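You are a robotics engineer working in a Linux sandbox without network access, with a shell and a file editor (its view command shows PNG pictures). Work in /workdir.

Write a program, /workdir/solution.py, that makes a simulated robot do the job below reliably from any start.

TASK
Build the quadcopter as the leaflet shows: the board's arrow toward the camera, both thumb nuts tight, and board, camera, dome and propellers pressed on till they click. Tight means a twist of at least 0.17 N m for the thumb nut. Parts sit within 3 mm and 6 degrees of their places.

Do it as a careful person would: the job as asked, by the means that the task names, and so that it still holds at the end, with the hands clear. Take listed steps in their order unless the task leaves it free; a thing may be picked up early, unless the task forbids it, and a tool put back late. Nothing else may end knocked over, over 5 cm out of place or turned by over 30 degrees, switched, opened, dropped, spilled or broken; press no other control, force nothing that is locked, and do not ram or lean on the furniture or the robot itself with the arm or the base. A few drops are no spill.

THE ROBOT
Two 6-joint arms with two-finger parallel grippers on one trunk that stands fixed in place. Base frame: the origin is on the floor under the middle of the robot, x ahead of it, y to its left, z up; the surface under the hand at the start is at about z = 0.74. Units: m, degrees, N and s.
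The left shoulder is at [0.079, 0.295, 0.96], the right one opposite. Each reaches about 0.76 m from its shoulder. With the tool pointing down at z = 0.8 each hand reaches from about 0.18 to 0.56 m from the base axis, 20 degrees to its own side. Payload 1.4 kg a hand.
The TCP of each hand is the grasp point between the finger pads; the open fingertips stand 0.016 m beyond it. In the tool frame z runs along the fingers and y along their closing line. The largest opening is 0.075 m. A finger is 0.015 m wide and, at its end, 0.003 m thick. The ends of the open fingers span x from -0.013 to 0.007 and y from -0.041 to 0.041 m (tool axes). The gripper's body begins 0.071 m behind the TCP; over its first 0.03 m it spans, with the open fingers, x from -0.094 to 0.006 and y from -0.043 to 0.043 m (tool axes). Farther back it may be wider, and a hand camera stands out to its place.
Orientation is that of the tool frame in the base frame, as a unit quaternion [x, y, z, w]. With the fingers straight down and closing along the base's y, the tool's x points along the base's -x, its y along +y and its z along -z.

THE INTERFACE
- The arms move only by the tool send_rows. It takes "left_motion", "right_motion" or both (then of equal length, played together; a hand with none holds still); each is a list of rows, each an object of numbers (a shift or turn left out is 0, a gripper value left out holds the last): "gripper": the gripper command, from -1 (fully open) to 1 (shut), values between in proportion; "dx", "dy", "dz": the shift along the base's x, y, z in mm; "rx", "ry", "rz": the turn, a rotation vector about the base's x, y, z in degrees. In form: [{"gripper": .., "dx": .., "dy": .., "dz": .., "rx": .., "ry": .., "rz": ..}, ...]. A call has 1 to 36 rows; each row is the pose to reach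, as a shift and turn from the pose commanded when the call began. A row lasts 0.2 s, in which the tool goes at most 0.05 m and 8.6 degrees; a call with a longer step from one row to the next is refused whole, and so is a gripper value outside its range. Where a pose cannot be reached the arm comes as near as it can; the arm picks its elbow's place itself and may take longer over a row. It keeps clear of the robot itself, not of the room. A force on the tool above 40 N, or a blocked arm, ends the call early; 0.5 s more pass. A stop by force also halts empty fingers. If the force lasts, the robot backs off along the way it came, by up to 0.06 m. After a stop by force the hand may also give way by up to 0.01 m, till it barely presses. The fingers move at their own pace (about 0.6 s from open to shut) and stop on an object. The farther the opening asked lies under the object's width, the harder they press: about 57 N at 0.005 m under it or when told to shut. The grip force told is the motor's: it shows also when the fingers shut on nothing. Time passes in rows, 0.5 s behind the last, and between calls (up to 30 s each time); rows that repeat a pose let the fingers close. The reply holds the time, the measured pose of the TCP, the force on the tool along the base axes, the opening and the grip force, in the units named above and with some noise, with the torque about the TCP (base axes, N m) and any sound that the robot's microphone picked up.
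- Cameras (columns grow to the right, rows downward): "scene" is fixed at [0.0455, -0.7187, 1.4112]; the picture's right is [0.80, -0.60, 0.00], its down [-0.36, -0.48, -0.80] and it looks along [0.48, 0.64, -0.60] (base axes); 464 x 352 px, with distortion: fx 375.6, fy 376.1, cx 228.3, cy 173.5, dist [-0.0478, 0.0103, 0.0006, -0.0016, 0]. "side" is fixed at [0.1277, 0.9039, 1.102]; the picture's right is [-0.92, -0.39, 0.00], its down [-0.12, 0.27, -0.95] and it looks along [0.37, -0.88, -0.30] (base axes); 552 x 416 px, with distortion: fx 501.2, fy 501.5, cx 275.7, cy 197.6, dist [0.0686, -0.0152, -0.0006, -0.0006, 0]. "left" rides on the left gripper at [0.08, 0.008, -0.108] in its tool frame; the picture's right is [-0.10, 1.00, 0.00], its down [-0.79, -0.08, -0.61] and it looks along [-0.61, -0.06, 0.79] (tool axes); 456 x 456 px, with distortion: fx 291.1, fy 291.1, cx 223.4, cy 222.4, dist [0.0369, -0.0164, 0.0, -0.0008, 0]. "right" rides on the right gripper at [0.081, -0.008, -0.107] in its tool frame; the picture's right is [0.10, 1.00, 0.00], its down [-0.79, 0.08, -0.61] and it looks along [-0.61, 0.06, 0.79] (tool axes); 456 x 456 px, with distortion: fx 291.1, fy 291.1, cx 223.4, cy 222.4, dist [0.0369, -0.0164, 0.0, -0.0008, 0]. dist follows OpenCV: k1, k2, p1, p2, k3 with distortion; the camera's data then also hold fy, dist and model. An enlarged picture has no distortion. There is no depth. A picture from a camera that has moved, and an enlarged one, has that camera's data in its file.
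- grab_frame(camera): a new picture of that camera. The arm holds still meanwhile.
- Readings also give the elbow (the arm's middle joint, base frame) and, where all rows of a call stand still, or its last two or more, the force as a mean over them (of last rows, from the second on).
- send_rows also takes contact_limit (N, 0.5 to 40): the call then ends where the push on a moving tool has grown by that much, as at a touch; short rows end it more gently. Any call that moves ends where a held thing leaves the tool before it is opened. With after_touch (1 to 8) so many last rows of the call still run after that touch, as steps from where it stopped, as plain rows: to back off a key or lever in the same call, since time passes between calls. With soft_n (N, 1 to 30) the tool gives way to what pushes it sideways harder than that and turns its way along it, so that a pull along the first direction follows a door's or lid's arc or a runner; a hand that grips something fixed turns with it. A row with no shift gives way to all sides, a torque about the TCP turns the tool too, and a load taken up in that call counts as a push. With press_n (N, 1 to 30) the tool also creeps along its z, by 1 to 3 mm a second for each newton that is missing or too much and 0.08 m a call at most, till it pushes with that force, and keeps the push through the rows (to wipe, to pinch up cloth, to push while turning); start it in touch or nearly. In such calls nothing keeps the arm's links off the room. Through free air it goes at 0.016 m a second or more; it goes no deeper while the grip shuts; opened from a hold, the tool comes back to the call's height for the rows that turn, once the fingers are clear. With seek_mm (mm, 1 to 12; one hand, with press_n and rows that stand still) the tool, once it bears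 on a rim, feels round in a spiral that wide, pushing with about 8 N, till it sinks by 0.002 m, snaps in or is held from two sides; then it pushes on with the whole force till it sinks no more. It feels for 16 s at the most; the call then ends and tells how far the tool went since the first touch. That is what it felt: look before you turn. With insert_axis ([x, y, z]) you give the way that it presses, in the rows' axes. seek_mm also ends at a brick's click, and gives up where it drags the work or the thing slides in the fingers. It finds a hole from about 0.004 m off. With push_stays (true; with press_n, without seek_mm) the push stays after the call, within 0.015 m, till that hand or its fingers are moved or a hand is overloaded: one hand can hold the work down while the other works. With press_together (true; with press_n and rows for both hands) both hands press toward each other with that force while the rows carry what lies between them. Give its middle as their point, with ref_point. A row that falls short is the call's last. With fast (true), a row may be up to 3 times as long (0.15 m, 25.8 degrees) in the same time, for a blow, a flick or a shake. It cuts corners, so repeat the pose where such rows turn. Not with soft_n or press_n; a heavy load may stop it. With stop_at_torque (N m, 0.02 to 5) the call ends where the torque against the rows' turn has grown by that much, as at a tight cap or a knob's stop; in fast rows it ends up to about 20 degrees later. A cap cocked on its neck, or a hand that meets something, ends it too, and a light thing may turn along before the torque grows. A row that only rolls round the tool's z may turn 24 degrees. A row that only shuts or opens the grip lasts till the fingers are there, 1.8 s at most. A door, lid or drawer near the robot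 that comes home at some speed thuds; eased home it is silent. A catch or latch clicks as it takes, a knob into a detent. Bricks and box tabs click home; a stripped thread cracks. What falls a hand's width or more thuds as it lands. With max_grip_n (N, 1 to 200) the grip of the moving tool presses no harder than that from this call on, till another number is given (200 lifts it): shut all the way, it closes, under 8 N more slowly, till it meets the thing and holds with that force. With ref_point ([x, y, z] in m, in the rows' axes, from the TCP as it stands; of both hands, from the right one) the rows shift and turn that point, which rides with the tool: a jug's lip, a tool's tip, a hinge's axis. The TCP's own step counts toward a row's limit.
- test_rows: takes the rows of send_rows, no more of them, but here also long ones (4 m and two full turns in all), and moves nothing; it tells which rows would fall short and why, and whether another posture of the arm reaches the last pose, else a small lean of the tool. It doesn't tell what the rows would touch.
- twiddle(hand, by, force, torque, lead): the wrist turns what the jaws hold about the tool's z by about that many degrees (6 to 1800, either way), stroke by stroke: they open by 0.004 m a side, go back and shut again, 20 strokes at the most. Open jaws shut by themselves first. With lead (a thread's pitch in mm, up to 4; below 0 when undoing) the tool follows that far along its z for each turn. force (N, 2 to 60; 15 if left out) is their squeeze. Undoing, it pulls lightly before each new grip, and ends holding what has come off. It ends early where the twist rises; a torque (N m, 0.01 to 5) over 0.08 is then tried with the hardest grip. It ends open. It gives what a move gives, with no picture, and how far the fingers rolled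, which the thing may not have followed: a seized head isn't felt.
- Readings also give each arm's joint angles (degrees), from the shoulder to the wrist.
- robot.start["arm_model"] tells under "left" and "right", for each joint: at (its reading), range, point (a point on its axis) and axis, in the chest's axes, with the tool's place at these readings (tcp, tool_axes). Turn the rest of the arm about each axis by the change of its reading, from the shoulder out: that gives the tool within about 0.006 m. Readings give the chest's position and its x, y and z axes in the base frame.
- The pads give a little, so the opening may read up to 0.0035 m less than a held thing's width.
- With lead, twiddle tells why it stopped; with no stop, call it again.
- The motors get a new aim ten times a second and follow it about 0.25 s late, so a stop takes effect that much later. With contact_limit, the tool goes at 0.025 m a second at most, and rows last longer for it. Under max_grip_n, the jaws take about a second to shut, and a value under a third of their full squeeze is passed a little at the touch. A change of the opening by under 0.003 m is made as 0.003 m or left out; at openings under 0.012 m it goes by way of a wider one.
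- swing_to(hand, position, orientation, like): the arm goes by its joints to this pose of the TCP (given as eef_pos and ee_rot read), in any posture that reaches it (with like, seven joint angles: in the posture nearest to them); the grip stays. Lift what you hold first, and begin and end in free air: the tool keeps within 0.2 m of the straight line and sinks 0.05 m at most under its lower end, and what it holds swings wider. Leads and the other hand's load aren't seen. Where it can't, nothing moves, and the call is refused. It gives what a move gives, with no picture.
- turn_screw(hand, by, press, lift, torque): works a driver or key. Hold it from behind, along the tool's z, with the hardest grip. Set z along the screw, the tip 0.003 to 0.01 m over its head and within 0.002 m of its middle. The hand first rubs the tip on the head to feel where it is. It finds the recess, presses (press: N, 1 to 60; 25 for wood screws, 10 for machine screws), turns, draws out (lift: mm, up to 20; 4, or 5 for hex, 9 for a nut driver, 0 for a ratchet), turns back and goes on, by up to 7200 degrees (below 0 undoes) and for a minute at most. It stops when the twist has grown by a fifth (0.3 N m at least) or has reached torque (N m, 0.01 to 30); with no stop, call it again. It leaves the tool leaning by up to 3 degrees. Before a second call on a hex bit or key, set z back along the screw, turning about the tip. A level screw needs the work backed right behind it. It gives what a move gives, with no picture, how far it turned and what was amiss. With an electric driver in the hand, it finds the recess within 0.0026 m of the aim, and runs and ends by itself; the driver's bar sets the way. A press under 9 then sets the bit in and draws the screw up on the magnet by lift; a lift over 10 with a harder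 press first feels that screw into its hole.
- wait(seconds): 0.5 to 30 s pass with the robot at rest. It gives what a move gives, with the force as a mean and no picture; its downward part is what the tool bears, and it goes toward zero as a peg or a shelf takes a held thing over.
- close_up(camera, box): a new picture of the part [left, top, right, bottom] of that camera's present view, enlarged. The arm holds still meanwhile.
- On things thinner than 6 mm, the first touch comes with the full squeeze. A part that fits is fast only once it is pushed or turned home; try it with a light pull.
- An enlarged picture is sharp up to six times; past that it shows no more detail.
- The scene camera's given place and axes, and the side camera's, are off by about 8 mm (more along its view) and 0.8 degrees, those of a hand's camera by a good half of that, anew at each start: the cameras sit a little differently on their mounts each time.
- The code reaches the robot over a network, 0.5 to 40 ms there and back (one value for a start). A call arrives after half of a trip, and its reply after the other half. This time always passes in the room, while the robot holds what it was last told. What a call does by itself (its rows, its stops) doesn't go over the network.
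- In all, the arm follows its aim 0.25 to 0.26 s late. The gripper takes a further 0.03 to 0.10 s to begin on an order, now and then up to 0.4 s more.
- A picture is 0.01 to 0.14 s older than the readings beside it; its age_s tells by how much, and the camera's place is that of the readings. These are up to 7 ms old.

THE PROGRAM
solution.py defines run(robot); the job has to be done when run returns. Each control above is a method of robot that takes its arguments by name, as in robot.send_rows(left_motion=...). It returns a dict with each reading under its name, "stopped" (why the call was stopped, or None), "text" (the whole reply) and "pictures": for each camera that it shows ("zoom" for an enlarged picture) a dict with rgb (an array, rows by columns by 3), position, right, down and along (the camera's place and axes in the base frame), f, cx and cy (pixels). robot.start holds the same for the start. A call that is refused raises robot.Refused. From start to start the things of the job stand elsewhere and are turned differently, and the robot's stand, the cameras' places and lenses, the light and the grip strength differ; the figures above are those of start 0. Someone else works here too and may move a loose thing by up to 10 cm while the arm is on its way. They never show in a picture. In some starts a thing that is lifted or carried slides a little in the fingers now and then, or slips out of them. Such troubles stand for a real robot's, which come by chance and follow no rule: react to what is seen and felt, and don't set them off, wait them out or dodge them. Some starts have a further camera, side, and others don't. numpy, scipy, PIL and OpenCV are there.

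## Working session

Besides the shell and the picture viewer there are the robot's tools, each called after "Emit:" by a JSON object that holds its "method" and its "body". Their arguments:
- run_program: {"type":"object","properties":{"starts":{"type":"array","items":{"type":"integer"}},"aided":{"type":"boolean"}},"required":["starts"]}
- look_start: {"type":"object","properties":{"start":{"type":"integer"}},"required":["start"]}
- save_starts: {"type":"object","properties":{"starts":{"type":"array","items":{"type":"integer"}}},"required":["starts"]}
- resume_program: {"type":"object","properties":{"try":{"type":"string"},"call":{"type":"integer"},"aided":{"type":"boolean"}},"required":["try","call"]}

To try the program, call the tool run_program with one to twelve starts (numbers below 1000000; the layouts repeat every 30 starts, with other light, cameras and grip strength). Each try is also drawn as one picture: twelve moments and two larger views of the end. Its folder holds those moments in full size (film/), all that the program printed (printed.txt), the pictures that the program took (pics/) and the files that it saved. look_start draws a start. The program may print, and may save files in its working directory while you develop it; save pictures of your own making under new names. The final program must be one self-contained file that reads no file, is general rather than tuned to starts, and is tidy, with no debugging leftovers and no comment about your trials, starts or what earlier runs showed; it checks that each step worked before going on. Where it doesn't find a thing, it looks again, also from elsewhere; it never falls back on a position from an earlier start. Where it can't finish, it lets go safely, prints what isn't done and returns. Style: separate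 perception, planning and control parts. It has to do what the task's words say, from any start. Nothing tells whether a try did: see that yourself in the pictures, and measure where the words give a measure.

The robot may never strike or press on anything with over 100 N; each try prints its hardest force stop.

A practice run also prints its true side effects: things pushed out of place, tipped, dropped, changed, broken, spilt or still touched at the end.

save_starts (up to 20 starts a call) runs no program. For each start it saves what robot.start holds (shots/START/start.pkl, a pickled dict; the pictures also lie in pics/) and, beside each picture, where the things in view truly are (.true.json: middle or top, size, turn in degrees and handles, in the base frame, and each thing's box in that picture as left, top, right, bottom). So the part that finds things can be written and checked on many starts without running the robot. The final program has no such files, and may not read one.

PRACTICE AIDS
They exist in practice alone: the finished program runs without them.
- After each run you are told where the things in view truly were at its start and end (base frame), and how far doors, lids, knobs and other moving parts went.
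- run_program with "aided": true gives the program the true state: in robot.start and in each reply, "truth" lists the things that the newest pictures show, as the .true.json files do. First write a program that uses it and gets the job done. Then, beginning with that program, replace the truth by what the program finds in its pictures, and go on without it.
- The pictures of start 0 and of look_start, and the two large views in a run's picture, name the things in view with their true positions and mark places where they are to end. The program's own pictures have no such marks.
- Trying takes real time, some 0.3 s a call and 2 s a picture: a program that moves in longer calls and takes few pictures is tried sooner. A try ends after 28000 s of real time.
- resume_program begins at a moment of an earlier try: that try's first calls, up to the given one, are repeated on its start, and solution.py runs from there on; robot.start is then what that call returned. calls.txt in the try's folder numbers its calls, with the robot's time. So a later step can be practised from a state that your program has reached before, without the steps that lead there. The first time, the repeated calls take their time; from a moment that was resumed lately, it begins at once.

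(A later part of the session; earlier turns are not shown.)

```bash
cd /workdir; cat src/g_scene.py
```

```text
# ======================================================================================
# Perception: finding and following the parts
# ======================================================================================

HUES = ('red', 'orange', 'yellow', 'green', 'teal', 'blue', 'purple')
# What gives a part away: the pixels' class, their middle on the part and their radius (mm), and their least area (cm²).
TELLTALES = {'grey hub': ('dark', (0, 0, 10), 65, 25), 'black plate': ('dark', (0, 0, 8), 45, 25),
             'teal battery': ('teal', (0, 0, 25), 40, 7), 'red arm': ('red', (-20, 0, 18), 55, 6),
             'white arm': ('dark', (0, 0, 33), 16, 0.4), 'yellow guard': ('yellow', (16, 0, 10), 55, 3),
             'blue prop': ('blue', (0, 0, 7), 50, 2.5), 'orange prop': ('orange', (0, 0, 7), 50, 2.5),
             'green board': ('green', (0, 0, 10), 22, 2.5), 'red camera': ('red', (0, 0, 18), 15, 1.3),
             'purple nut': ('purple', (0, 0, 18), 14, 1), 'white dome': ('faint', (0, 0, 8), 26, 0.8)}
WHITE_BODY = ('faint', (-25, 0, 15), 50, 1.5)
# The colours that show as dark or as faint.
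SHOWING_AS = {'dark': ('black', 'grey', 'gripper', 'hole', 'steel'), 'faint': ('white', 'steel')}
# The map of the table: its cells' size and their middles, with rows along x and columns along y.
CELL = 4 * MM
GRID = np.stack(np.meshgrid(np.arange(0.1, 0.86, CELL), np.arange(-0.76, 0.76, CELL), [TABLE], indexing='ij'),
                axis=-1)[:, :, 0].astype(np.float32)
# The share of a model's edges that must show in a picture: to find a part, to follow one, and to do so with more signs.
FOUND, FOLLOWED, FAINT = 0.62, 0.5, 0.38
# The parts whose outline is much the same after a quarter turn.
SQUARISH = ('hub', 'board', 'camera')
# The parts that have no play on the hub once they are fastened.
FIRM = ('camera', 'board', 'nut', 'dome')


def white_of(rgb):
    """The table top's colour, from a picture that is mostly of the table."""
    pixels = rgb[:300:3, ::3].reshape(-1, 3).astype(float)
    brightness = pixels.sum(axis=1)
    return np.median(pixels[brightness > np.percentile(brightness, 75)], axis=0)


def colour_masks(view):
    """Which pixels have each of the kit's hues, are dark, or look like the table: with faint edges, or plain."""
    features = view.smooth(0.8)
    chroma = np.linalg.norm(features[..., 1:], axis=2) / (features[..., 0] + 0.08)
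    hues = unit((np.array([COLOURS[hue] for hue in HUES]) @ TO_FEATURE.T)[:, 1:])
    nearest = np.argmax(features[..., 1:] @ hues.T, axis=2)
    masks = {hue: (nearest == k) & (chroma > 0.55) for k, hue in enumerate(HUES)}
    masks['dark'] = (chroma <= 0.55) & (features[..., 0] < 0.5)
    masks['table'] = (chroma < 0.16) & (features[..., 0] > 0.55)
    steepness = np.hypot(*(cv2.Sobel(view.smooth(1.2)[..., 0], cv2.CV_32F, a, 1 - a) / 8 for a in (0, 1)))
    masks['faint'] = (steepness > 0.014) & (cv2.erode(masks['table'].astype(np.uint8), np.ones((3, 3))) > 0)
    masks['plain'] = masks['table'] & (cv2.dilate((steepness > 0.018).astype(np.uint8), disc(4)) == 0)
    return masks


def disc(radius):
    return cv2.getStructuringElement(cv2.MORPH_ELLIPSE, (2 * radius + 1,) * 2)


def silhouette(view, bodies, grow=0, colours=COLOURS):
    """The pixels that some bodies cover with their solids of some colours."""
    mask = np.zeros(view.size[::-1], np.uint8)
    for model, T in bodies:
        pixels = np.clip(view.pixels(apply(T, model.corners)), -5000, 5000).round().astype(np.int32)
        for hull, colour in zip(model.hulls(pixels), model.colours):
            if colour in colours:
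                cv2.fillConvexPoly(mask, cv2.convexHull(hull), 1)
    return cv2.dilate(mask, disc(grow)) > 0


def frame_of(view, model, T):
    """The corners of the pixel box round a model."""
    pixels = view.pixels(apply(T, model.corners))
    return pixels.min(axis=0), pixels.max(axis=0)


def colour_match(view, model, T, others):
    """The share of a model's visible surface that has about the colour it should have, and the share in view."""
    low, high = frame_of(view, model, T)
    xs, ys = (np.linspace(a, b, 28) for a, b in zip(low, high))
    pixels = np.stack(np.meshgrid(xs, ys), axis=-1).reshape(-1, 2)
    own = np.isfinite(model.cast(T, view.rays(pixels))[0])
    pixels = pixels[own & view.holds(pixels)]
    _, body, expected, _ = cast_all([(model, T), *others], view.rays(pixels))
    if np.sum(body == 0) < 5:
        return 0.0, 0.0
    column, row = pixels[body == 0].round().astype(int).T
    found, expected = view.smooth(0.8)[row, column], expected[body == 0]
    tints = [f[:, 1:] / (f[:, :1] + 0.15) for f in (found, expected)]
    alike = np.linalg.norm(tints[0] - tints[1], axis=1) < 0.25 + 0.5 * np.linalg.norm(tints[1], axis=1)
    ratio = (found[:, 0] + 0.1) / (expected[:, 0] + 0.1)
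    return float(np.mean(alike & (ratio > 0.5) & (ratio < 1.9))), float(len(found) / own.sum())


def convincing(view, model, others, fit, second):
    """Whether a fit shows its model: by its edges alone, or else by its colours and a second fit that agrees."""
    return fit.score > FOLLOWED or (fit.score > FAINT and length((second.T - fit.T)[:3, 3]) < 1.5 * MM
                                    and colour_match(view, model, fit.T, others)[0] > 0.5)


def evidence(fit):
    """By how much the edges that a fit has found outweigh those that it has missed."""
    return (fit.score - FOLLOWED) * fit.count


def from_above(view, camera, masks, height):
    """Masks of a view laid on the map, as if all that they show were at one height over the table."""
    seen = apply(inv(camera), GRID + (0, 0, height))
    pixels = np.where((np.linalg.norm(seen, axis=2) < 0.62)[..., None], view.pixels(seen), -9).astype(np.float32)
    return cv2.remap(np.dstack(masks).astype(np.float32), pixels, None, cv2.INTER_LINEAR)


class Scene:
    """Keeps track of the kit's parts through the pictures of the hand cameras."""

    def __init__(self, hands):
        self.hands = hands
        self.parts = [Part(kind, colour) for kind, colour, count in KIT for _ in range(count)]
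        self.hub, self.belief = self.parts[0], Belief(hands, self.parts)
        self.glimpses, self.hints, self.bare = [], {str(part): [] for part in self.parts}, None

    def those(self, state=None, kind=None, colour=None):
        return [part for part in self.parts if state in (None, part.state) and kind in (None, part.kind)
                and colour in (None, part.colour)]

    def whole(self, part):
        """The model of a part with all that is mounted on it."""
        return part.model.joined([(p.model, inv(part.T) @ p.T) for p in self.parts if p.rides_on(part)])

    def calibrate(self, hand):
        """Finds the table's colour in a hand's camera, and where that camera truly sits, from the fingers in it."""
        picture = hand.picture()
        hand.white = white_of(picture['rgb'])
        views = [View(picture, hand.white), View(hand.picture([88, 130, 368, 410]), hand.white)]
        fingers, told, carry = gripper_model(hand.opening), inv(hand.told_mount), adjoint(hand.told_mount)
        T = shift_into_place(views[0], fingers, told, [], 36).T
        fit = refine(views, fingers, T, carry @ spread(4, 0.3) @ carry.T, (), (12, 12, 6, 3), told)
        log('calibrate', hand.name, fit.score, twist_of(told @ inv(fit.T)) / U, hand.white)
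        if fit.score > FOUND:
            hand.mount = inv(fit.T)
        return fit.score > FOUND

    def _around(self, hand, view, without=(), riders=False):
        """The gripper and the parts that may show in a view, as models with their poses in the camera."""
        bodies, to_camera = [(gripper_model(hand.opening), inv(hand.mount))], inv(hand.T @ hand.mount)
        bodies += [(gripper_model(other.opening), to_camera @ other.T) for other in self.hands
                   if other is not hand and length(other.T[:3, 3] - hand.T[:3, 3]) < 0.3]
        for part in self.parts:
            left_out = any(part is other or (riders and part.rides_on(other)) for other in without)
            if part.state != 'unseen' and not left_out and not (part.rides_on(self.hub) and self.hub.state == 'unseen'):
                T = to_camera @ part.T
                low, high = frame_of(view, part.model, T)
                if T[2, 3] > 0.02 and np.all(high > 0) and np.all(low < view.size):
                    bodies.append((part.model, T))
        return bodies

    def _view(self, hand):
        hand.view = View(hand.picture(), hand.white)
        self.belief.note_move(hand)
        return hand.view

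    def _zoom(self, hand, model, T, least=0.1):
        """An enlarged view, at least that many metres wide, of a model that is at T in a hand's camera."""
        low, high = (np.clip(corner, 0, hand.view.size) for corner in frame_of(hand.view, model, T))
        side = int(np.clip(max(*(high - low) + 24, least * hand.view.f / T[2, 3]), 76, hand.view.size.min()))
        left, top = np.clip((low + high - side) / 2, 0, hand.view.size - side).astype(int).tolist()
        view = View(hand.picture([left, top, left + side, top + side]), hand.white)
        self.belief.note_move(hand)
        return view

    def look(self, hand):
        """Takes a picture, follows the loose parts in it, and searches it for those that are missing."""
        view = self._view(hand)
        eye = (hand.T @ hand.mount)[:3, 3]
        loose = sorted(self.those('loose'), key=lambda part: length(part.T[:3, 3] - eye))
        if not any([self._follow(hand, view, part) for part in loose]) and len(loose) > len(self.those('loose')) + 1:
            # When nothing is where it should be, the picture was taken while the arm still swayed.
            for part in loose:
                part.state = 'loose'
            return
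        masks = colour_masks(view)
        for kind, colour, _ in KIT:
            for part in self.those('unseen', kind, colour):
                spots = self._seeds(hand, TELLTALES[str(part)], masks, self._around(hand, view))
                if not any(self._try(hand, view, part, spot) for spot in spots):
                    break
            if not self.those('unseen', kind, colour):
                self.hints[f'{colour} {kind}'].clear()
        if self.bare is None:
            self.glimpses.append((hand, hand.angles, masks['plain']))
        show(self, hand, view, 'look')

    def inspect(self, hand, part):
        """Looks closely at a loose or mounted part; true if it is about where it was thought to be."""
        view = self._zoom(hand, self.whole(part), self.belief.expect(hand, part)[0])
        found = self._follow(hand, view, part)
        if found:
            self._check_lie(hand, view, part)
        show(self, hand, view, 'inspect')
        return found

    def _check_lie(self, hand, view, part):
        """Tests a loose part in an enlarged view against the turns in which it looks much alike, and keeps the best.

        Only a part that has been dropped may lie any other way than upright.
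        """
        turns = [T for T in part.lookalikes if part.dropped or (part.kind in SQUARISH and tilt_of(T) < 1)]
        if turns and part.state == 'loose':
            T, others = self.belief.expect(hand, part)[0], self._around(hand, view, [part], riders=True)
            fits = [refine([view], self.whole(part), T @ other, spread(2, 2), others, (12, 8, 5, 3)) for other in turns]
            scores = [evidence(fit) / max(fits[0].count, 1) for fit in fits]
            log('lie', part, tilt_of(part.T), fits[0].score, scores[0], [(round(s, 2), round(f.score, 2), round(tilt_of(part.T @ o))) for s, f, o in sorted(zip(scores, fits, turns), key=lambda x: -x[0])[:6]])
            if max(scores) > scores[0] + 0.04:
                part.lie_at(part.T @ turns[np.argmax(scores)])

    def _follow(self, hand, view, part):
        """Fits a part near its expected place, and tells whether it is there; None if too little of that is in view.

        A part that is clearly not there counts as unseen again.
        """
        model, (T, covariance) = self.whole(part), self.belief.expect(hand, part)
        low, high = frame_of(view, model, T)
        if T[2, 3] < 0.02 or length(T[:3, 3]) > 0.6 or np.any(high < 0) or np.any(low > view.size):
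            return None
        others, scale = self._around(hand, view, [part], riders=True), view.f / T[2, 3]
        share = colour_match(view, model, T, others)[1]
        if share < 0.2 and len(Outline(view, model, T, others)) < 100:
            return None
        reach = 3 * math.sqrt(np.linalg.eigvalsh(covariance[:3, :3])[-1]) * scale
        start = shift_into_place(view, model, T, others, reach).T if reach > 7 else T
        fit = moved = refine([view], model, start, 2 * covariance, others, (8, 5, 3), T)
        log('follow', hand.name, part, share, reach, fit.score, fit.count, self.belief.surprise(hand, part, fit), twist_of(inv(T) @ fit.T) / U)
        if fit.count < 10:
            return None
        if fit.score < FOUND or self.belief.surprise(hand, part, fit) > 25:
            yaws = (-14, -7, 0, 7, 14) if part.period else (0,)
            start = max((shift_into_place(view, model, T @ place(yaw=yaw), others, reach + 12 * MM * scale)
                         for yaw in yaws), key=lambda trial: trial.score).T
            wider = covariance + spread((10, 10, 0.3), (0.3, 0.3, 10))
            moved = refine([view], model, start, wider, others, (10, 6, 3), T)
            log('moved?', moved.score, twist_of(inv(T) @ moved.T) / U)
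            least = max(FOUND, fit.score + (0.05 if fit.score < FOUND else -0.03))
            if (share > 0.4 or moved.count > 150) and moved.score > least:
                self.belief.doubt(part.root, 10, 10)
                fit = moved
        if convincing(view, model, others, fit, moved) and self.belief.surprise(hand, part, fit) < 40:
            self.belief.update(hand, part, fit)
            return True
        plain = share > 0.6 or fit.count > 200 and fit.score < 0.2
        if part.state == 'loose' and plain and length(T[:3, 3]) < 0.45:
            log('LOST', part)
            part.state = 'unseen'
        return False

    @staticmethod
    def _seeds(hand, telltale, masks, known):
        """Places on the table where pixels that no known body explains suggest a part, the likeliest first."""
        view, (name, point, radius, least) = hand.view, telltale
        unexplained = ~silhouette(view, known, 5 if name == 'faint' else 3)
        layers = from_above(view, hand.T @ hand.mount, [masks[name] & unexplained, masks['table'] & unexplained,
                                                        unexplained], point[2] * MM)
        sigma = 0.6 * radius * MM / CELL
        area = cv2.GaussianBlur(layers[..., 0], (0, 0), sigma) * 2 * math.pi * (100 * sigma * CELL) ** 2
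        round_about = cv2.blur(layers, (int(2 * (radius + 25) * MM / CELL),) * 2)
        peaks = ((area == cv2.dilate(area, np.ones((int(sigma) * 2 + 1,) * 2))) & (area > least)
                 & (round_about[..., 1] > 0.25 * round_about[..., 2]))
        return GRID[peaks][np.argsort(-area[peaks])] + (0, 0, point[2] * MM)

    def _try(self, hand, view, part, spot):
        """Tests whether a missing part stands at a spot, at any yaw, and confirms that in an enlarged picture."""
        others, camera, model = self._around(hand, view), hand.T @ hand.mount, self.whole(part)
        _, point, radius, _ = TELLTALES[str(part)]
        reach = (0.35 * radius + 9) * MM * view.f / apply(inv(camera), spot)[2]
        starts = (inv(camera) @ place(*spot, yaw) @ pose(None, -np.array(point) * MM)
                  for yaw in np.arange(0, part.period or 1, 15 if np.ptp(model.corners[:, :2]) < 0.15 else 6))
        trials = [shift_into_place(view, model, T, others[:1], reach) for T in starts]
        log('trial', part, spot * 100, max(trial.score for trial in trials))
        if max(trial.score for trial in trials) < 0.28:
            return False
        last, fits = part.local, []
        for T in (trial.T for trial in sorted(trials, key=lambda trial: -trial.score * trial.count)[:3]):
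            part.local = place(*(camera @ T)[:2, 3], TABLE, yaw_of(camera @ T))
            self.belief.forget(part, 15, 10)
            prior, covariance = self.belief.expect(hand, part)
            fit = refine([view], model, T, covariance, others, (10, 6, 3), prior)
            fits.append((fit, part.local, prior, covariance))
        fit, part.local, prior, covariance = max(fits, key=lambda entry: entry[0].score)
        colour, share = colour_match(view, model, fit.T, others)
        log('try', hand.name, part, (camera @ fit.T)[:3, 3] * 100, yaw_of(camera @ fit.T), max(t.score for t in trials), fit.score, fit.count, colour, share)
        if fit.score > 0.66 and fit.count > 15 and colour > 0.4:
            self.hints[str(part)].append((fit.score * min(fit.count, 100), part.middle))
        if fit.score > 0.56 and colour > 0.4 and (share > (0.8 if part.colour == 'white' else 0.55) or fit.count > 500):
            zoom = self._zoom(hand, model, fit.T)
            fit = refine([zoom], model, fit.T, covariance, others, (12, 8, 5, 3), prior)
            log('confirm', part, fit.score, fit.count, colour_match(zoom, model, fit.T, others), self.belief.surprise(hand, part, fit))
            show(self, hand, zoom, 'confirm', [(model, fit.T)])
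            if fit.score > (0.55 if part.kind == 'dome' else FOUND) and self.belief.surprise(hand, part, fit) < 25:
                part.state, part.sought = 'loose', False
                self.belief.update(hand, part, fit)
                self._check_lie(hand, zoom, part)
                return True
        part.local = last
        return False

    def _suspects(self, hand, part):
        """Spots over the bare table at which a lost part may show, the nearest first, each with its point there."""
        view, known, found = hand.view, self._around(hand, hand.view), []
        masks, covered = colour_masks(view), silhouette(view, known).astype(np.uint8)
        masks['faint'] = masks['faint'] & ~silhouette(view, known, 5) | masks['table'] & (cv2.erode(covered, disc(2)) > 0)
        for name, point, radius, least in [TELLTALES[str(part)]] + [WHITE_BODY] * (str(part) == 'white arm'):
            signs = masks[name] & ~silhouette(view, known, 2, SHOWING_AS.get(name, [name]))
            spots = self._seeds(hand, (name, point, radius, least / 2), {name: signs, 'table': True}, known[:1])
            cells = np.rint((spots[:, :2] - GRID[0, 0, :2]) / CELL).astype(int)
            found += [(spot, np.array(point) * MM) for spot in spots[self.bare[tuple(cells.T)]]]
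        return sorted(found, key=lambda suspect: length(suspect[0] - part.middle))

    def _guesses(self, hand, part, spot, point):
        """Poses in a hand's camera with a part's point seen at a spot: in each lie, on the table or on other things."""
        camera = hand.T @ hand.mount
        for lie, height in itertools.product(part.lies, (0, 0.022, 0.044)):
            turned, ray = apply(lie, point), spot - camera[:3, 3]
            at = spot + ray * (TABLE + height + turned[2] - spot[2]) / ray[2]
            for yaw in range(0, 360 if abs(lie[2, 2]) < 0.5 else part.period or 1, 15):
                yield inv(camera) @ place(*at, yaw) @ pose(None, -turned) @ lie

    def find_askew(self, hand, part):
        """Searches a hand's last view for a lost part that may have fallen over, or onto other things."""
        view, model, others = hand.view, part.model, self._around(hand, hand.view)
        for spot, point in self._suspects(hand, part)[:4]:
            trials = [shift_into_place(view, model, T, others[:1], 0.03 * view.f / T[2, 3])
                      for T in self._guesses(hand, part, spot, point) if T[2, 3] > 0.05]
            fits = [refine([view], model, trial.T, spread(8, 15), others, (10, 6, 4, 3))
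                    for trial in sorted(trials, key=lambda trial: -trial.score * trial.count ** 0.5)[:14]]
            log('askew?', part, spot * 100, len(trials), [(round(fit.score, 2), round(fit.count), np.round(colour_match(view, model, fit.T, others), 1).tolist()) for fit in sorted(fits, key=lambda f: -f.score)[:4]])
            fits = [fit for fit in fits if fit.score > FOLLOWED and fit.count > 8
                    and min(colour_match(view, model, fit.T, others)) > 0.55]
            if fits and self._confirm_askew(hand, part, sorted(fits, key=evidence)[::-1][:6], others):
                return

    def _confirm_askew(self, hand, part, fits, others):
        """Tests some fits of a lost part in an enlarged picture, and keeps the best if it rests on something."""
        model, zoom = part.model, self._zoom(hand, part.model, fits[0].T)

        def best(starts):
            return max((refine([zoom], model, T, spread(8, 10), others, (16, 12, 8, 5, 3)) for T in starts), key=evidence)

        fit = best(fit.T for fit in fits)
        fit = best(fit.T @ other for other in part.lookalikes)
        T = hand.T @ hand.mount @ fit.T
        gap = min([apply(T, model.corners)[:, 2].min() - TABLE] + [model.gap(body, inv(fit.T) @ at) for body, at in others])
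        log('askew', part, fit.score, fit.count, T[:3, 3] * 100, tilt_of(T), gap / MM)
        show(self, hand, zoom, 'askew', [(model, fit.T)])
        if fit.score > (FOLLOWED if part.colour in HUES else FOUND) and fit.count > 30 and abs(gap) < 7 * MM:
            part.lie_at(T)
            part.sought = False
            self.belief.forget(part, 4, 4)
        return part.state == 'loose'

    def hint(self, part, visited):
        """The likeliest spot, away from those visited, at which a part like this seemed to show; or None."""
        taken = visited + [other.middle for other in self.those(None, part.kind) if other.state != 'unseen']
        hints = [hint for hint in self.hints[str(part)] if all(length((hint[1] - at)[:2]) > 0.035 for at in taken)]
        return max(hints, key=lambda hint: hint[0], default=(0, None))[1]

    def inspect_held(self, hand):
        """Fits the held part in the fingers; false if it should show there and does not."""
        part = hand.held
        model, T, taken = self.whole(part), inv(hand.mount) @ part.local, inv(hand.mount) @ hand.taken
        view = hand.zoom = self._zoom(hand, model, T, 0.12)
        others = self._around(hand, view, [part], riders=True)
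        fit = max((refine([view], model, T, spread((1, 1, 0.3), (1, 1, 3)), others, reaches, taken)
                   for reaches in ((4, 3), (12, 8, 5, 3))), key=lambda f: f.score)
        free = refine([view], model, fit.T, spread(4, 6), others, (12, 8, 5, 3))
        if free.score < FOUND:
            start = shift_into_place(view, model, T, others, 10 * MM * view.f / T[2, 3]).T
            free = max(free, refine([view], model, start, spread(6, 10), others, (24, 16, 10, 5, 3), T),
                       key=lambda f: f.score)
        log('held', part, fit.score, fit.count, twist_of(inv(taken) @ fit.T) / U, 'free', free.score, twist_of(inv(taken) @ free.T) / U)
        if free.score > max(FOLLOWED, fit.score + 0.06):
            fit, hand.taken = free, hand.mount @ free.T
        there = convincing(view, model, others, fit, free)
        if there:
            part.local = hand.mount @ fit.T
        show(self, hand, view, 'held')
        return there or fit.count < 10

    def inspect_target(self, hand, part):
        """Follows what the held part is to go on, in the same picture or else in its own; false if it is missed."""
        found = self._follow(hand, hand.zoom, part)
        show(self, hand, hand.zoom, 'held')
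        if not found:
            self.look(hand)
            found = part.root.state != 'unseen' and self.inspect(hand, part.root) is not False
        return found

    def inspect_arms(self, hand):
        """Measures how the arms stand against the hub and what is firm on it; false if one of them does not show."""
        hub, firm = self.hub, [part for part in self.those('mounted') if part.kind in FIRM]
        core = hub.model.joined([(part.model, part.local) for part in firm])
        self.belief.doubt(hub, 1, 2)
        view = self._zoom(hand, core, self.belief.expect(hand, hub)[0])
        others = self._around(hand, view, [hub, *firm])
        fit = refine([view], core, *self.belief.expect(hand, hub), others, (12, 8, 5, 3))
        log('CORE', hand.name, fit.score, fit.count, twist_of(inv(self.belief.expect(hand, hub)[0]) @ fit.T) / U)
        show(self, hand, view, 'core')
        if fit.score < FAINT or self.belief.surprise(hand, hub, fit) > 40:
            return False
        self.belief.update(hand, hub, fit)
        for arm in self.those('mounted', 'arm'):
            self.belief.forget(arm, 3, 2)
        return all([self.inspect(hand, arm) for arm in self.those('mounted', 'arm')])

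    def misfit(self, hand, part, seat):
        """How a mounted part lies off its seat, as a twist; None if it can't be made out."""
        T = self.belief.expect(hand, part)[0]
        view = self._zoom(hand, part.model, T, 0.12)
        self._follow(hand, view, self.hub)
        T, others = self.belief.expect(hand, part)[0], self._around(hand, view, [part])
        fit = refine([view], part.model, T, spread((0.7, 0.7, 3), (3, 3, 5)), others, (16, 10, 5, 3))
        off = twist_of(inv(self.belief.expect(hand, part.parent)[0] @ seat) @ fit.T)
        log('misfit', part, fit.score, fit.count, off / U)
        show(self, hand, view, 'seat')
        return off if fit.score > FOLLOWED else None

    def map_table(self):
        """Finds the cells of the map with plain table top or a part in them, and with nothing else above."""
        votes, own = np.zeros((3, *GRID.shape[:2])), np.zeros(GRID.shape[:2], np.uint8)
        for hand, angles, plain in self.glimpses:
            camera = hand.gauge.truly(angles)[0] @ hand.mount
            bodies = [(part.model, inv(camera) @ part.T) for part in self.those('loose')]
            bodies = [(gripper_model(WIDE), inv(hand.mount))] + [(model, T) for model, T in bodies if T[2, 3] > 0.1]
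            vote = np.where(plain, 1, -1) * ~silhouette(hand.view, bodies, 9)
            votes += [from_above(hand.view, camera, [vote], height) for height in (0, 0.02, 0.04)]
        for part in self.those('loose'):
            cells = np.rint((apply(part.T, part.model.corners) - GRID[0, 0])[:, 1::-1] / CELL).astype(np.int32)
            cv2.fillConvexPoly(own, cv2.convexHull(cells), 1)
        bare = (votes[0] > 0.3) & np.all(votes > -0.3, axis=0) | cv2.dilate(own, disc(5)) & (votes[0] > -0.3) | own
        _, labels, stats, _ = cv2.connectedComponentsWithStats(1 - cv2.morphologyEx(bare, cv2.MORPH_CLOSE, disc(2)))
        bare = ((labels == 0) | (stats[labels, cv2.CC_STAT_AREA] < 60)).astype(np.uint8)
        _, labels, stats, _ = cv2.connectedComponentsWithStats(cv2.morphologyEx(bare, cv2.MORPH_OPEN, disc(6)))
        self.bare = labels == 1 + np.argmax(stats[1:, cv2.CC_STAT_AREA])
```

```bash
cd /workdir; sed -n 1,330p src/j_job.py
```

```text
# ======================================================================================
# Control: moving over the table, searching, and moving parts about
# ======================================================================================

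# Where a hand looks from (x, y to its own side, z, heading to its own side, tilt); the first is where it rests.
STATIONS = [(0.27, 0.42, 0.97, 15, 0), (0.28, 0.12, 0.97, -15, 0), (0.46, 0.16, 0.94, -15, 8),
            (0.47, 0.4, 0.94, 10, 8), (0.33, 0.2, 0.93, -95, 0), (0.56, 0.28, 0.93, 0, 22), (0.55, 0.1, 0.93, -20, 25),
            (0.4, 0.3, 0.95, 0, 0)]
# The height over the table above which nothing of the kit stands.
CARRY = 0.085


class Setback(Exception):
    """A step went wrong; it may be tried again."""


def alike(a, b, distance):
    """Whether two poses lie within a distance of each other, and less than an eighth of a turn apart."""
    return length((a - b)[:3, 3]) < distance and length(turn_of(a[:3, :3].T @ b[:3, :3])) < 45 * DEG


def station(hand, index):
    """The pose of a station, drawn in as far as the arm's reach asks."""
    x, y, z, heading, tilt = STATIONS[index]
    poses = [aimed((x - back, y * hand.side, z), heading * hand.side, tilt) for back in np.arange(0, 0.08, 0.01)]
    return next((T for T in poses if hand.gauge.margin(T) > 8), max(poses, key=hand.gauge.margin))


class Handler:
    """Brings the hands to places, looks for parts, picks them up and sets them down."""

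    def __init__(self, robot):
        self.hands = [Hand(robot, name) for name in HANDS]
        self.scene, self.planner = Scene(self.hands), None

    def other(self, hand):
        return self.hands[1] if hand is self.hands[0] else self.hands[0]

    @staticmethod
    def lowest(hand, T):
        """The height over the table of the lowest point of the gripper or of what it holds, with the tool at T."""
        load = [] if hand.held is None else [apply(hand.held.local, hand.held.model.corners)]
        return apply(T, np.vstack([GRIPPER_POINTS + GRIPPER_SLIDES * hand.opening, *load]))[:, 2].min() - TABLE

    def above(self, hand, T, height=CARRY):
        return raised(T, max(0.0, height - self.lowest(hand, T)))

    @staticmethod
    def go(hand, goal, **options):
        if not hand.line(goal, **options):
            raise Setback(f'the {hand.name} hand was stopped')

    def go_exactly(self, hand, goal):
        """Goes slowly to a pose, and makes up for what the hand then falls short of it or overshoots."""
        aim = goal
        for attempt in range(5):
            self.go(hand, aim, step=0.012, free=attempt == 0)
            miss = goal[:3, 3] - hand.T[:3, 3]
            log('take error', twist_of(inv(goal) @ hand.T) / U)
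            if length(miss) < 2.3 * MM:
                return
            aim = pose(None, np.clip(0.6 * miss, -3 * MM, 3 * MM)) @ aim
        if length(miss) > 5 * MM:
            raise Setback(f'something is in the way of the {hand.name} hand')

    def rise(self, hand):
        if self.lowest(hand, hand.T) < CARRY - 0.01:
            self.go(hand, self.above(hand, hand.T), free=False)

    def travel(self, hand, goal, opening=None):
        """Rises, if need be, and goes over everything to a pose; empty fingers go to an opening on the way."""
        self.rise(hand)
        hand.get_in_step()
        path = [self.above(hand, T) for T in hand.sweep(self.above(hand, goal))]
        if not hand.follow(path, opening=None if hand.held else opening):
            raise Setback(f'the {hand.name} hand was stopped on its way')

    def rest(self, hand):
        if length(hand.T[:2, 3] - station(hand, 0)[:2, 3]) > 0.03:
            self.travel(hand, station(hand, 0), WIDE)

    def look_from(self, hand, T):
        self.rest(self.other(hand))
        self.travel(hand, T, WIDE)
        self.scene.look(hand)

    def survey(self):
        """Calibrates both cameras and looks over the table."""
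        for hand in self.hands:
            self.rest(self.other(hand))
            for index in (2, 7, 3):
                self.travel(hand, station(hand, index), WIDE)
                if self.scene.calibrate(hand):
                    break
            for index in (2, 6, 1, 4, 0, 3, 5):
                self.look_from(hand, station(hand, index))
        for part in self.scene.parts:
            if part.state == 'unseen':
                self.search(part)
        self.scene.map_table()
        self.planner = Planner(self.scene)

    def viewpoints(self, spot):
        """Hands and their poses that show a spot from various sides."""
        for swing, hand in itertools.product((0, 50, -50), sorted(self.hands, key=lambda h: -h.side * spot[1])):
            heading = math.degrees(math.atan2(*(spot - hand.linkage.foot)[1::-1])) + swing
            poses = (aimed(spot, heading, tilt) @ place(0.022, 0, -0.175) for tilt in range(0, 50, 10))
            yield from itertools.islice(((hand, T) for T in poses if hand.gauge.margin(T) > 6), 1)

    def search(self, part):
        """Looks for a missing part where it seemed to show, where it was last, and then everywhere."""
        def missing():
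            return len(self.scene.those('unseen', part.kind, part.colour))

        before, visited = missing(), []
        views = [] if part.local is None else list(itertools.islice(self.viewpoints(part.middle), 3))
        views += [(hand, station(hand, index)) for hand in self.hands for index in (2, 6, 5, 3, 7, 1, 4, 0)]
        while views and missing() >= before:
            spot = self.scene.hint(part, visited)
            if spot is not None and len(visited) < 6:
                visited.append(spot)
                views[:0] = itertools.islice(self.viewpoints(spot), 2)
            hand, T = views.pop(0)
            self.look_from(hand, T)
            if missing() >= before and part.state == 'unseen' and part.local is not None:
                self.scene.find_askew(hand, part)
        part.sought = missing() >= before

    def approach(self, move, opening):
        """Comes down to a part, looking again on the way."""
        hand, part, planned = move.hand, move.part, move.part.T
        self.rest(self.other(hand))
        self.travel(hand, planned @ move.tool, opening)
        self.scene.look(hand)
        if part.root.state != 'unseen':
            self.scene.inspect(hand, part)
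        if part.root.state == 'unseen':
            raise Setback(f'the {part} is not where it was')
        if not alike(part.T, planned, 0.012) or not self.planner.can_take(move):
            raise Setback(f'the {part} does not lie as planned')
        T, top = part.T @ move.tool, apply(part.T, part.model.corners)[:, 2].max() - TABLE
        self.go(hand, pose(None, (top + 0.008 - self.lowest(hand, T)) * part.up / part.up[2]) @ T)
        if not self.scene.inspect(hand, part) or not alike(part.T, planned, 0.03):
            raise Setback(f'the {part} is not where it was')
        self.go_exactly(hand, part.T @ move.tool)

    def rake(self, move):
        """Draws a part nearer with the shut fingertips, and looks whether it came along."""
        hand, part = move.hand, move.part
        self.approach(move, 0)
        before, start = part.T, raised(part.T @ move.tool, -3 * MM)
        part.state, part.local = 'unseen', move.goal
        self.go(hand, start, free=False)
        self.go(hand, pose(None, move.stroke) @ start, step=0.005, free=False)
        self.go(hand, pose(None, -0.005 * unit(move.stroke)) @ raised(hand.T, 0.012), free=False)
        self.search(part)
        log('RAKED', part, part.state, before[:2, 3] * 100, yaw_of(before), part.T[:2, 3] * 100, yaw_of(part.T), move.goal[:2, 3] * 100, yaw_of(move.goal))
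        if length(part.T[:3, 3] - before[:3, 3]) < 8 * MM:
            raise Setback(f'the {part} did not come along')

    def grip(self, move):
        """Shuts the fingers on a part, and checks by their opening that they have it."""
        hand, part = move.hand, move.part
        self.approach(move, move.width + 2 * TAKE_GAP)
        hand.set_opening(0)
        log('gripped', part, hand.opening / MM, move.width / MM)
        if not -0.005 < hand.opening - move.width < 0.003:
            hand.set_opening(move.width + 2 * TAKE_GAP)
            self.scene.belief.doubt(part.root, 5, 5)
            raise Setback(f'the fingers missed the {part}')

    def take(self, move):
        hand, part = move.hand, move.part
        self.grip(move)
        local = inv(hand.T) @ part.T
        local[1, 3] -= (local @ move.tool)[1, 3]
        part.state, part.parent, part.local = 'held', hand, local
        hand.held, hand.taken, hand.width, hand.balks = part, local, hand.opening, 0
        self.go(hand, self.above(hand, hand.T))
        self.check_held(hand)

    def check_held(self, hand, target=None):
        """Sees how the part lies in the fingers, and where the target is."""
        if not hand.holding or not self.scene.inspect_held(hand):
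            raise Setback(f'the {hand.held} is not held as it should be')
        if target is not None and not self.scene.inspect_target(hand, target):
            raise Setback(f'the {target} is not where it was')

    def let_go(self, hand, parent=None):
        part, T = hand.held, hand.held.T
        hand.set_opening(hand.opening + 2 * LEAVE_GAP + 2 * MM)
        hand.held, part.parent, part.state = None, parent, 'mounted' if parent else 'loose'
        part.local = place(*T[:2, 3], TABLE, yaw_of(T)) if parent is None else inv(parent.T) @ T
        self.scene.belief.forget(part, 2, 3)

    def bring(self, move, goal):
        """Carries the held part over a goal, and checks that there still is room."""
        hand = move.hand
        self.rest(self.other(hand))
        self.planner.can_leave(move, goal())
        self.travel(hand, goal() @ move.tool)
        self.scene.look(hand)
        self.check_held(hand)
        if self.scene.hub.state == 'unseen' or not self.planner.can_leave(move, goal()):
            raise Setback(f'there is no room for the {move.part}')

    def set_down(self, move):
        hand = move.hand
        self.bring(move, lambda: move.goal)
        T = move.goal @ move.tool
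        self.go(hand, raised(T, 0.01 - self.lowest(hand, T)))
        self.check_held(hand)
        self.go(hand, raised(T, -0.001 - self.lowest(hand, T)), step=0.005, free=False)
        log('DOWN', self.lowest(hand, hand.T) / MM)
        if self.lowest(hand, hand.T) > 6 * MM:
            raise Setback(f'something lies under the {move.part}')
        self.let_go(hand)
        if tilt_of(move.goal) > 20:
            move.part.state, move.part.local = 'unseen', move.goal
        if abs(hand.T[2, 1]) > 0.5:
            # One finger is under the part, and has to be drawn out first.
            self.go(hand, hand.T @ place(z=-0.03), free=False)
        self.rise(hand)
        self.scene.look(hand)


# ======================================================================================
# Control: building
# ======================================================================================

# The twist beyond that of the running nut at which it counts as tight (N m); the margin is for the reading's noise.
TIGHT = 0.25
# The pushes that are tried in turn until a part clicks (N).
PUSHES, SHOVE = (15, 23, 30), 33
# The height over its seat down to which a nut is run before it is made tight.
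NEARLY_DOWN = 2 * MM
# The weights with which the frame is held on the table while a nut is run down, and while it is made tight (N).
BEARINGS = (12, 22)
# How far a motor may stand aside before its arm is set straight, and before that counts as a fault.
STRAIGHT, CROOKED = 1 * MM, 2.7 * MM
MOST_STEPS, MOST_SETBACKS, MOST_CHECKS = 180, 30, 4


def on_nut(nut, heading):
    """The tool pose for turning a nut on its stud."""
    return aimed(nut.T[:3, 3] + (0, 0, 21.5 * MM), heading) @ place(2 * MM)


class Builder(Handler):
    """Fills the leaflet's seats in their order."""

    def __init__(self, robot):
        super().__init__(robot)
        self.steps = leaflet(self.scene.hub)
        self.arms = next(step for step in self.steps if step[0].kind == 'arm')
        self.running, self.checks = {hand: [0.08] for hand in self.hands}, collections.Counter()
        # What may end a step early: one of its checks, a refused call, or a computation with too little to go on.
        self.troubles = (Setback, robot.Refused, ValueError, cv2.error)

    def mount(self, move):
        """Puts the held part into its seat, clicks it home if it is of that kind, and checks it there."""
        hand, part, seat = move.hand, move.part, move.seat
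        seat.turn_like(move.goal)
        self.bring(move, lambda: seat.T)
        hand.clicked = False
        try:
            self.fit_in(hand, seat)
        except self.troubles:
            # A part that has clicked, or has slipped out over its seat, is looked for there.
            if hand.holding and not hand.clicked:
                raise
        self.let_go(hand, seat.parent)
        seat.part, seat.done = part, hand.clicked if part.kind in CLICKING else part.kind != 'nut'
        part.local = raised(seat.local, 0 if seat.done else seat.rest)
        self.scene.belief.forget(part, 0.7, 1.5)
        self.scene.belief.doubt(self.scene.hub, 1, 1)
        self.go(hand, raised(hand.T, 0.035), free=False)
        self.verify(hand, seat)

    def fit_in(self, hand, seat):
        """Sets the held part into its fit; if it is to click there and does not, it is lifted and set in anew."""
        for again in (False, True):
            if again:
                self.travel(hand, seat.T @ inv(hand.held.local))
                self.scene.belief.doubt(self.scene.hub, 1.5, 1)
            self.check_held(hand, seat.parent)
            self.lower(hand, seat, seat.entry + 0.02)
            self.scene.look(hand)
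            self.check_held(hand, seat.parent)
            self.insert(hand, seat)
            if seat.kind not in CLICKING or self.press_home(hand, seat, again):
                return
        hand.balks += 2
        raise Setback(f'the {hand.held} does not click')

    def lower(self, hand, seat, height, step=0.02, free=True, aside=(0, 0)):
        """Brings the held part to a height over its seat, and a little aside; gives the height that it reached."""
        self.go(hand, pose(None, (*aside, height)) @ seat.T @ inv(hand.held.local), step=step, free=free)
        return hand.held.T[2, 3] - seat.T[2, 3]

    def insert(self, hand, seat):
        """Lets the held part down into its fit with light touches.

        Whenever it meets a rim it tries anew, allowing for how far it has landed off so far, and in a widening spiral.
        """
        part, height, inside, misses = hand.held, seat.entry, seat.rest + 1.6 * MM, []
        for attempt in range(24):
            radius, angle = 0.08 * attempt * MM, 2.4 * attempt
            aside = radius * np.array([math.cos(angle), math.sin(angle)]) - np.sum(misses, axis=0) / (attempt + 0.7)
            height = self.lower(hand, seat, height + 4 * MM, 0.01, attempt == 0, aside)
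            self.check_held(hand, seat.parent)
            log('HOVER', part, twist_of(inv(seat.T) @ part.T) / U, aside / MM)
            while height > inside:
                aim = max(height - 10 * MM, seat.rest - 2.5 * MM)
                height = self.lower(hand, seat, aim, 0.004, False, aside * (height > seat.entry - 2 * MM))
                log('TAP', aim / MM, twist_of(inv(seat.T) @ part.T) / U)
                if height > aim + 3 * MM:
                    break
            self.scene.belief.doubt(self.scene.hub, 0.5, 0.5)
            self.check_held(hand, seat.parent)
            *miss, height = part.T[:3, 3] - seat.T[:3, 3]
            log('SEEN', part, twist_of(inv(seat.T) @ part.T) / U)
            straight = length(miss) < 2.5 * MM and tilt_of(inv(seat.T) @ part.T) < 4
            if straight and height <= inside + (seat.entry - inside) / 6:
                return
            misses.append(np.clip(miss - aside, -4 * MM, 4 * MM))
            self.lower(hand, seat, height + 12 * MM, free=False)
        hand.balks += 2
        raise Setback(f'the {part} does not go in')
```

```bash
cd /workdir; sed -n 330,622p src/j_job.py; cat src/k_run.py
```

```text
    def press_home(self, hand, seat, hardest=True):
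        """Pushes ever harder; true once it has clicked. The hub is held down for the camera, which overhangs."""
        holder = self.other(hand) if seat.kind == 'camera' else None
        if holder:
            self.hold_down(holder)
            holder.press(4)
        for force in PUSHES:
            if not hand.clicked:
                hand.press(force)
                log('PRESS', force, hand.clicked, hand.reply[hand.name + '_force'], twist_of(inv(seat.T) @ hand.held.T) / U if hand.held else '')
        hand.ease()
        if hardest and not hand.clicked:
            hand.shove(SHOVE)
            log('SHOVE', hand.clicked, twist_of(inv(seat.T) @ hand.held.T) / U if hand.held else '')
        if holder:
            holder.ease()
            self.go(holder, raised(holder.T @ place(z=-0.09), 0.02), free=False)
        return hand.clicked

    def push_home(self, seat):
        """Pushes on a part that lies in its seat without having clicked, this time with the shut fingertips."""
        part, move = seat.part, self.planner.pushing(seat.part)
        if move is None:
            raise Setback(f'the {part} cannot be pushed')
        hand = move.hand
        self.rest(self.other(hand))
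        self.travel(hand, part.T @ move.tool, 0)
        for height in (0.02, 0.003):
            self.scene.look(hand)
            if part.root.state == 'unseen' or not self.scene.inspect(hand, part.root):
                raise Setback(f'the {part} is not where it was')
            self.go(hand, raised(part.T @ move.tool, height), step=0.012)
        hand.clicked = False
        seat.done = self.press_home(hand, seat)
        self.go(hand, raised(hand.T, 0.035), free=False)
        hand.set_opening(WIDE)
        if not seat.done:
            self.scene.look(hand)
            self.unseat(seat, self.scene.misfit(hand, part, seat.local))
        part.local = seat.local

    def unseat(self, seat, off):
        """Gives up a part that lies off its seat by a twist, or is not seen there, so that it is fetched anew."""
        part = seat.part
        part.local, part.dropped = seat.T if off is None else seat.T @ twist(off), True
        part.state, part.parent, seat.part, seat.done = 'unseen' if off is None else 'loose', None, None, False
        self.scene.belief.forget(part, 3, 3)
        raise Setback(f'the {part} is not home in its seat')

    def hold_down(self, hand, spot=None):
        """Sets the shut fingertips on a spot of the hub, from which they can hold it down."""
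        hub, local = self.scene.hub, holding_down(hand, spot)
        self.travel(hand, raised(hub.T @ local @ place(z=-0.09), 0.02), 0)
        self.scene.look(hand)
        self.go(hand, raised(hub.T @ local @ place(z=-0.015), 0.015))
        self.scene.look(hand)
        self.go(hand, raised(hub.T @ local, 0.003), step=0.01)
        if length((hand.T - hub.T @ local)[:3, 3]) > 0.012:
            raise Setback('the hub cannot be held down')
        log('HOLD', twist_of(inv(hub.T @ local) @ hand.T) / U)

    def verify(self, hand, seat):
        """Looks whether a part is in its seat; if it is not, it counts as loose or as missing again."""
        part, hub, views = seat.part, self.scene.hub, self.viewpoints(seat.T[:3, 3])
        self.scene.look(hand)
        off = self.scene.misfit(hand, part, seat.local)
        for hand, T in itertools.islice(views, 2):
            if off is None or not seat.is_filled(off):
                self.scene.belief.doubt(hub, 3, 3)
                self.look_from(hand, T)
                off = self.scene.misfit(hand, part, seat.local)
        if hub.state != 'unseen' and (off is None or not (seat.is_filled(off) or seat.kind in CLICKING and seat.done)):
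            self.unseat(seat, off)

    def fasten(self, seats):
        """Takes the nuts a step on: both are run nearly down, then each is made tight with its arms straight."""
        seat = max(seats, key=lambda seat: seat.off[2])
        if seat.off[2] > NEARLY_DOWN:
            self.turn_nut(seat, BEARINGS[0], NEARLY_DOWN)
        else:
            self.square_arms(seat)
            self.turn_nut(seat, BEARINGS[1])
            self.check_arms(self.hands[1])

    def turn_nut(self, seat, bearing, until=-np.inf):
        """Turns a nut, stroke by stroke, down to a height or tight, while the other hand bears on the other nut."""
        nut, hub = seat.part, self.scene.hub
        hand = self.hands[0] if seat.T[1, 3] > hub.T[1, 3] else self.hands[1]
        holder, twin = self.other(hand), next(part for part in self.scene.those('mounted', 'nut') if part is not nut)
        headings = [heading for heading in range(180, -181, -5) if hand.gauge.margin(on_nut(nut, heading)) > 3]
        if len(headings) < 10:
            raise Setback('the nut is out of reach')
        self.rest(hand)
        self.hold_down(holder, apply(twin.local, (0, 0, 21 * MM)))
        self.go(holder, raised(holder.T, -0.004), free=False)
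        holder.bear_down(bearing)
        log('BEAR', (holder.T - hub.T @ holding_down(holder, apply(twin.local, (0, 0, 21 * MM))))[:3, 3] / MM, holder.reply[holder.name + '_force'])
        self.travel(hand, on_nut(nut, headings[0]), NUT_OPENING)
        self.scene.belief.doubt(hub, 1.5, 1)
        self.scene.look(hand)
        self.go_exactly(hand, raised(on_nut(nut, headings[0]), 0.025))
        for _ in range(18):
            self.scene.belief.doubt(hub, 1, 0.7)
            self.scene.look(hand)
            off = self.scene.misfit(hand, nut, seat.local)
            if off is None or not seat.is_filled(off):
                break
            nut.local = raised(seat.local, max(off[2], 0))
            log('FRAME', off[2] / MM, hub.T[:2, 3] / MM, yaw_of(hub.T), 'holder', (holder.T - hub.T @ holding_down(holder, apply(twin.local, (0, 0, 21 * MM))))[:3, 3] / MM, hand.reply[holder.name + '_force'], truth_asides())
            if off[2] < until:
                break
            if self.stroke(hand, nut, headings[0], headings[-1], off[2]):
                seat.done = bool(off[2] < NEARLY_DOWN)
                break
        if seat.done:
            nut.local = seat.local
        self.go(hand, raised(hand.T, 0.035), free=False)
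        self.rise(holder)
        self.scene.belief.doubt(hub, 3, 2)
        self.verify(hand, seat)
        if not seat.done and seat.off[2] > until:
            raise Setback('the nut is not tight')

    def stroke(self, hand, nut, first, last, height):
        """Turns a nut that is at a height over its seat from one heading toward another; true once it is tight."""
        def swing(start, end, free):
            headings = np.linspace(start, end, math.ceil(abs(end - start) / 8) + 1)[1:]
            if not hand.follow([on_nut(nut, heading) for heading in headings], free=free):
                raise Setback('the hand was stopped on the nut')

        if length(hand.T[:3, 3] - on_nut(nut, first)[:3, 3]) > 2 * MM:
            self.go_exactly(hand, on_nut(nut, first))
        hand.set_opening(0)
        heading, running, excess = first, np.median(self.running[hand]), [0, 0, 0]
        while heading > last and np.mean(excess[-3:]) < TIGHT:
            step = 110 if height > 2.5 * MM else 8 if max(excess[-2:]) > 0.1 or heading == first else 24
            swing(heading, max(heading - step, last), False)
            heading = max(heading - step, last)
            if hand.opening < 0.02:
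                raise Setback('the nut slipped out of the fingers')
            excess.append(hand.torque - running)
            if height > 1.5 * MM:
                self.running[hand].append(hand.torque)
            log('TURN', heading, running, excess[-1], hand.opening / MM, twist_of(inv(on_nut(nut, heading)) @ hand.T) / U)
        hand.set_opening(NUT_OPENING)
        if np.mean(excess[-3:]) >= TIGHT:
            return True
        swing(heading, first, True)
        return False

    def check_arms(self, hand):
        """Looks at the whole frame past the shut fingers, to see how its arms stand."""
        hub = self.scene.hub
        self.rest(self.other(hand))
        self.travel(hand, hub.T @ aimed((0, -0.04, 0.15), 90), 0)
        self.scene.look(hand)
        if hub.state == 'unseen' or not self.scene.inspect_arms(hand):
            raise Setback('the arms cannot be made out')
        log('ARMS', hand.name, yaw_of(hub.T), np.array([seat.off[1] for seat in self.arms]) / MM, truth_asides())

    def square_arms(self, nut_seat):
        """Sets straight the two arms beside a nut, which can swivel on their pins until that nut clamps them."""
        while self.checks[nut_seat] < MOST_CHECKS:
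            self.checks[nut_seat] += 1
            self.check_arms(self.hands[self.checks[nut_seat] % 2])
            crooked = [seat for seat in self.arms
                       if seat.local[0, 3] * nut_seat.local[0, 3] > 0 and abs(seat.off[1]) > STRAIGHT]
            if not crooked:
                return
            for seat in crooked:
                self.straighten(seat)

    def straighten(self, seat):
        """Swivels an arm back: the open fingers are centred on the place for its motor, and shut for a moment."""
        arm, move = seat.part, self.planner.centring(seat.part)
        if move is None:
            raise Setback(f'the {arm} cannot be set straight')
        hand, opening, misses = move.hand, move.width + 2 * TAKE_GAP, []
        self.approach(move, opening)
        for attempt in range(6):
            allowance = sum(misses) / (attempt + 1)
            self.go(hand, seat.T @ move.tool @ place(y=-allowance), step=0.005, free=False)
            self.scene.inspect(hand, arm)
            miss = (inv(seat.T @ move.tool) @ hand.T)[1, 3]
            log('CENTRE', hand.name, arm, seat.off[1] / MM, twist_of(inv(seat.T @ move.tool) @ hand.T) / U)
            if abs(miss) < 0.5 * MM:
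                break
            misses.append(miss + allowance)
        hand.set_opening(0)
        log('SHUT', hand.opening / MM, twist_of(inv(seat.T @ move.tool) @ hand.T) / U)
        hand.set_opening(opening)
        arm.local = seat.local
        self.scene.belief.forget(arm, 1.5, 1.5)
        self.scene.belief.doubt(self.scene.hub, 1, 1)
        self.rise(hand)

    def carry_out(self, move):
        """Makes a move; it stays among the planner's failures unless it comes to its end."""
        self.planner.failures.append(move)
        if move.stroke is not None:
            self.rake(move)
        else:
            if not move.hand.held:
                self.take(move)
            self.mount(move) if move.seat else self.set_down(move)
        self.planner.failures.pop()

    def left_to_do(self):
        return [[seat for seat in step if not seat.done] for step in self.steps if not all(s.done for s in step)]

    def advance(self):
        """Does the next thing that the job needs."""
        scene, planner, seats = self.scene, self.planner, self.left_to_do()[0]
        carrier = next((hand for hand in self.hands if hand.held), None)
        wanted = [part for part in scene.those('unseen') if not part.sought or part is scene.hub
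                  or any(str(seat) == str(part) and not scene.those('loose', seat.kind, seat.colour) for seat in seats)]
        placed = [seat for seat in seats if seat.part]
        if wanted and (not carrier or wanted[0] is scene.hub):
            self.search(wanted[0])
            if wanted[0].sought:
                raise Setback(f'the {wanted[0]} is not to be found')
        elif placed and seats[0].kind in CLICKING and not carrier:
            self.push_home(placed[0])
        elif placed == seats and not carrier:
            self.fasten(seats)
        else:
            seats = [seat for seat in seats if seat not in placed] or seats
            move = planner.onward(carrier, seats) if carrier else planner.next_move(seats)
            if move is None:
                for part in scene.those('loose', seats[0].kind):
                    part.state = 'unseen'
                raise Setback(f'no way is found to go on with the {seats[0]}')
            log('MOVE', move.part, move.hand.name, move.cost, 'tilt', 180 - tilt_of(move.tool), move.part.T[:2, 3] * 100, move.goal[:2, 3] * 100, yaw_of(move.goal), 'seat' if move.seat else 'aside')
            self.carry_out(move)

    def recover(self):
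        """Frees both hands from what they press on or hold still, and notes whether a part was lost."""
        for hand in self.hands:
            hand.ease()
            if hand.held and not hand.holding:
                part, hand.held = hand.held, None
                part.local, part.parent, part.state, part.dropped = place(*part.T[:2, 3], TABLE), None, 'unseen', True
            elif hand.gripping and not hand.held:
                hand.set_opening(hand.opening + 2 * LEAVE_GAP)
        for hand in self.hands:
            if self.lowest(hand, hand.T) < CARRY - 0.01:
                hand.line(self.above(hand, hand.T), free=False)
        self.scene.belief.doubt(self.scene.hub, 3, 3)

    def put_away(self, hand):
        """Lays down what a hand still holds, on a free place or else gently on what is below it."""
        try:
            move = self.planner.aside(hand.held)
            if move:
                self.set_down(move)
        except Setback:
            self.recover()
        if hand.held:
            hand.line(raised(hand.T, -self.lowest(hand, hand.T) - 0.003), free=False, contact_limit=8)
            self.let_go(hand)

    def build(self):
        """Goes on, and recovers from setbacks, until the job is done or there have been too many of them."""
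        setbacks, shaken = 0, False
        for _ in range(MOST_STEPS):
            if not self.left_to_do() or setbacks >= MOST_SETBACKS:
                return
            try:
                if shaken:
                    shaken = False
                    self.recover()
                self.advance() if self.planner else self.survey()
            except self.troubles as trouble:
                print(f'Setback: {trouble}.')
                log('SETBACK', trouble)
                setbacks, shaken = setbacks + 1, True
            checkpoint(self, shaken)

    def finish(self):
        """Lets go of everything, takes the hands clear, and tells what is not done."""
        with contextlib.suppress(*self.troubles):
            self.recover()
        for hand in self.hands:
            with contextlib.suppress(*self.troubles):
                if hand.held:
                    self.put_away(hand)
                self.rest(hand)
        for seat in sum(self.left_to_do(), []):
            print(f'Not done: the {seat}.')
        for seat in self.arms:
            if seat.done and abs(seat.off[1]) > CROOKED:
                print(f'Not straight: the motor of a {seat} stands {abs(seat.off[1]) / MM:.1f} mm aside.')


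def run(robot):
    builder = Builder(robot)
    try:
        builder.build()
    finally:
        builder.finish()
```

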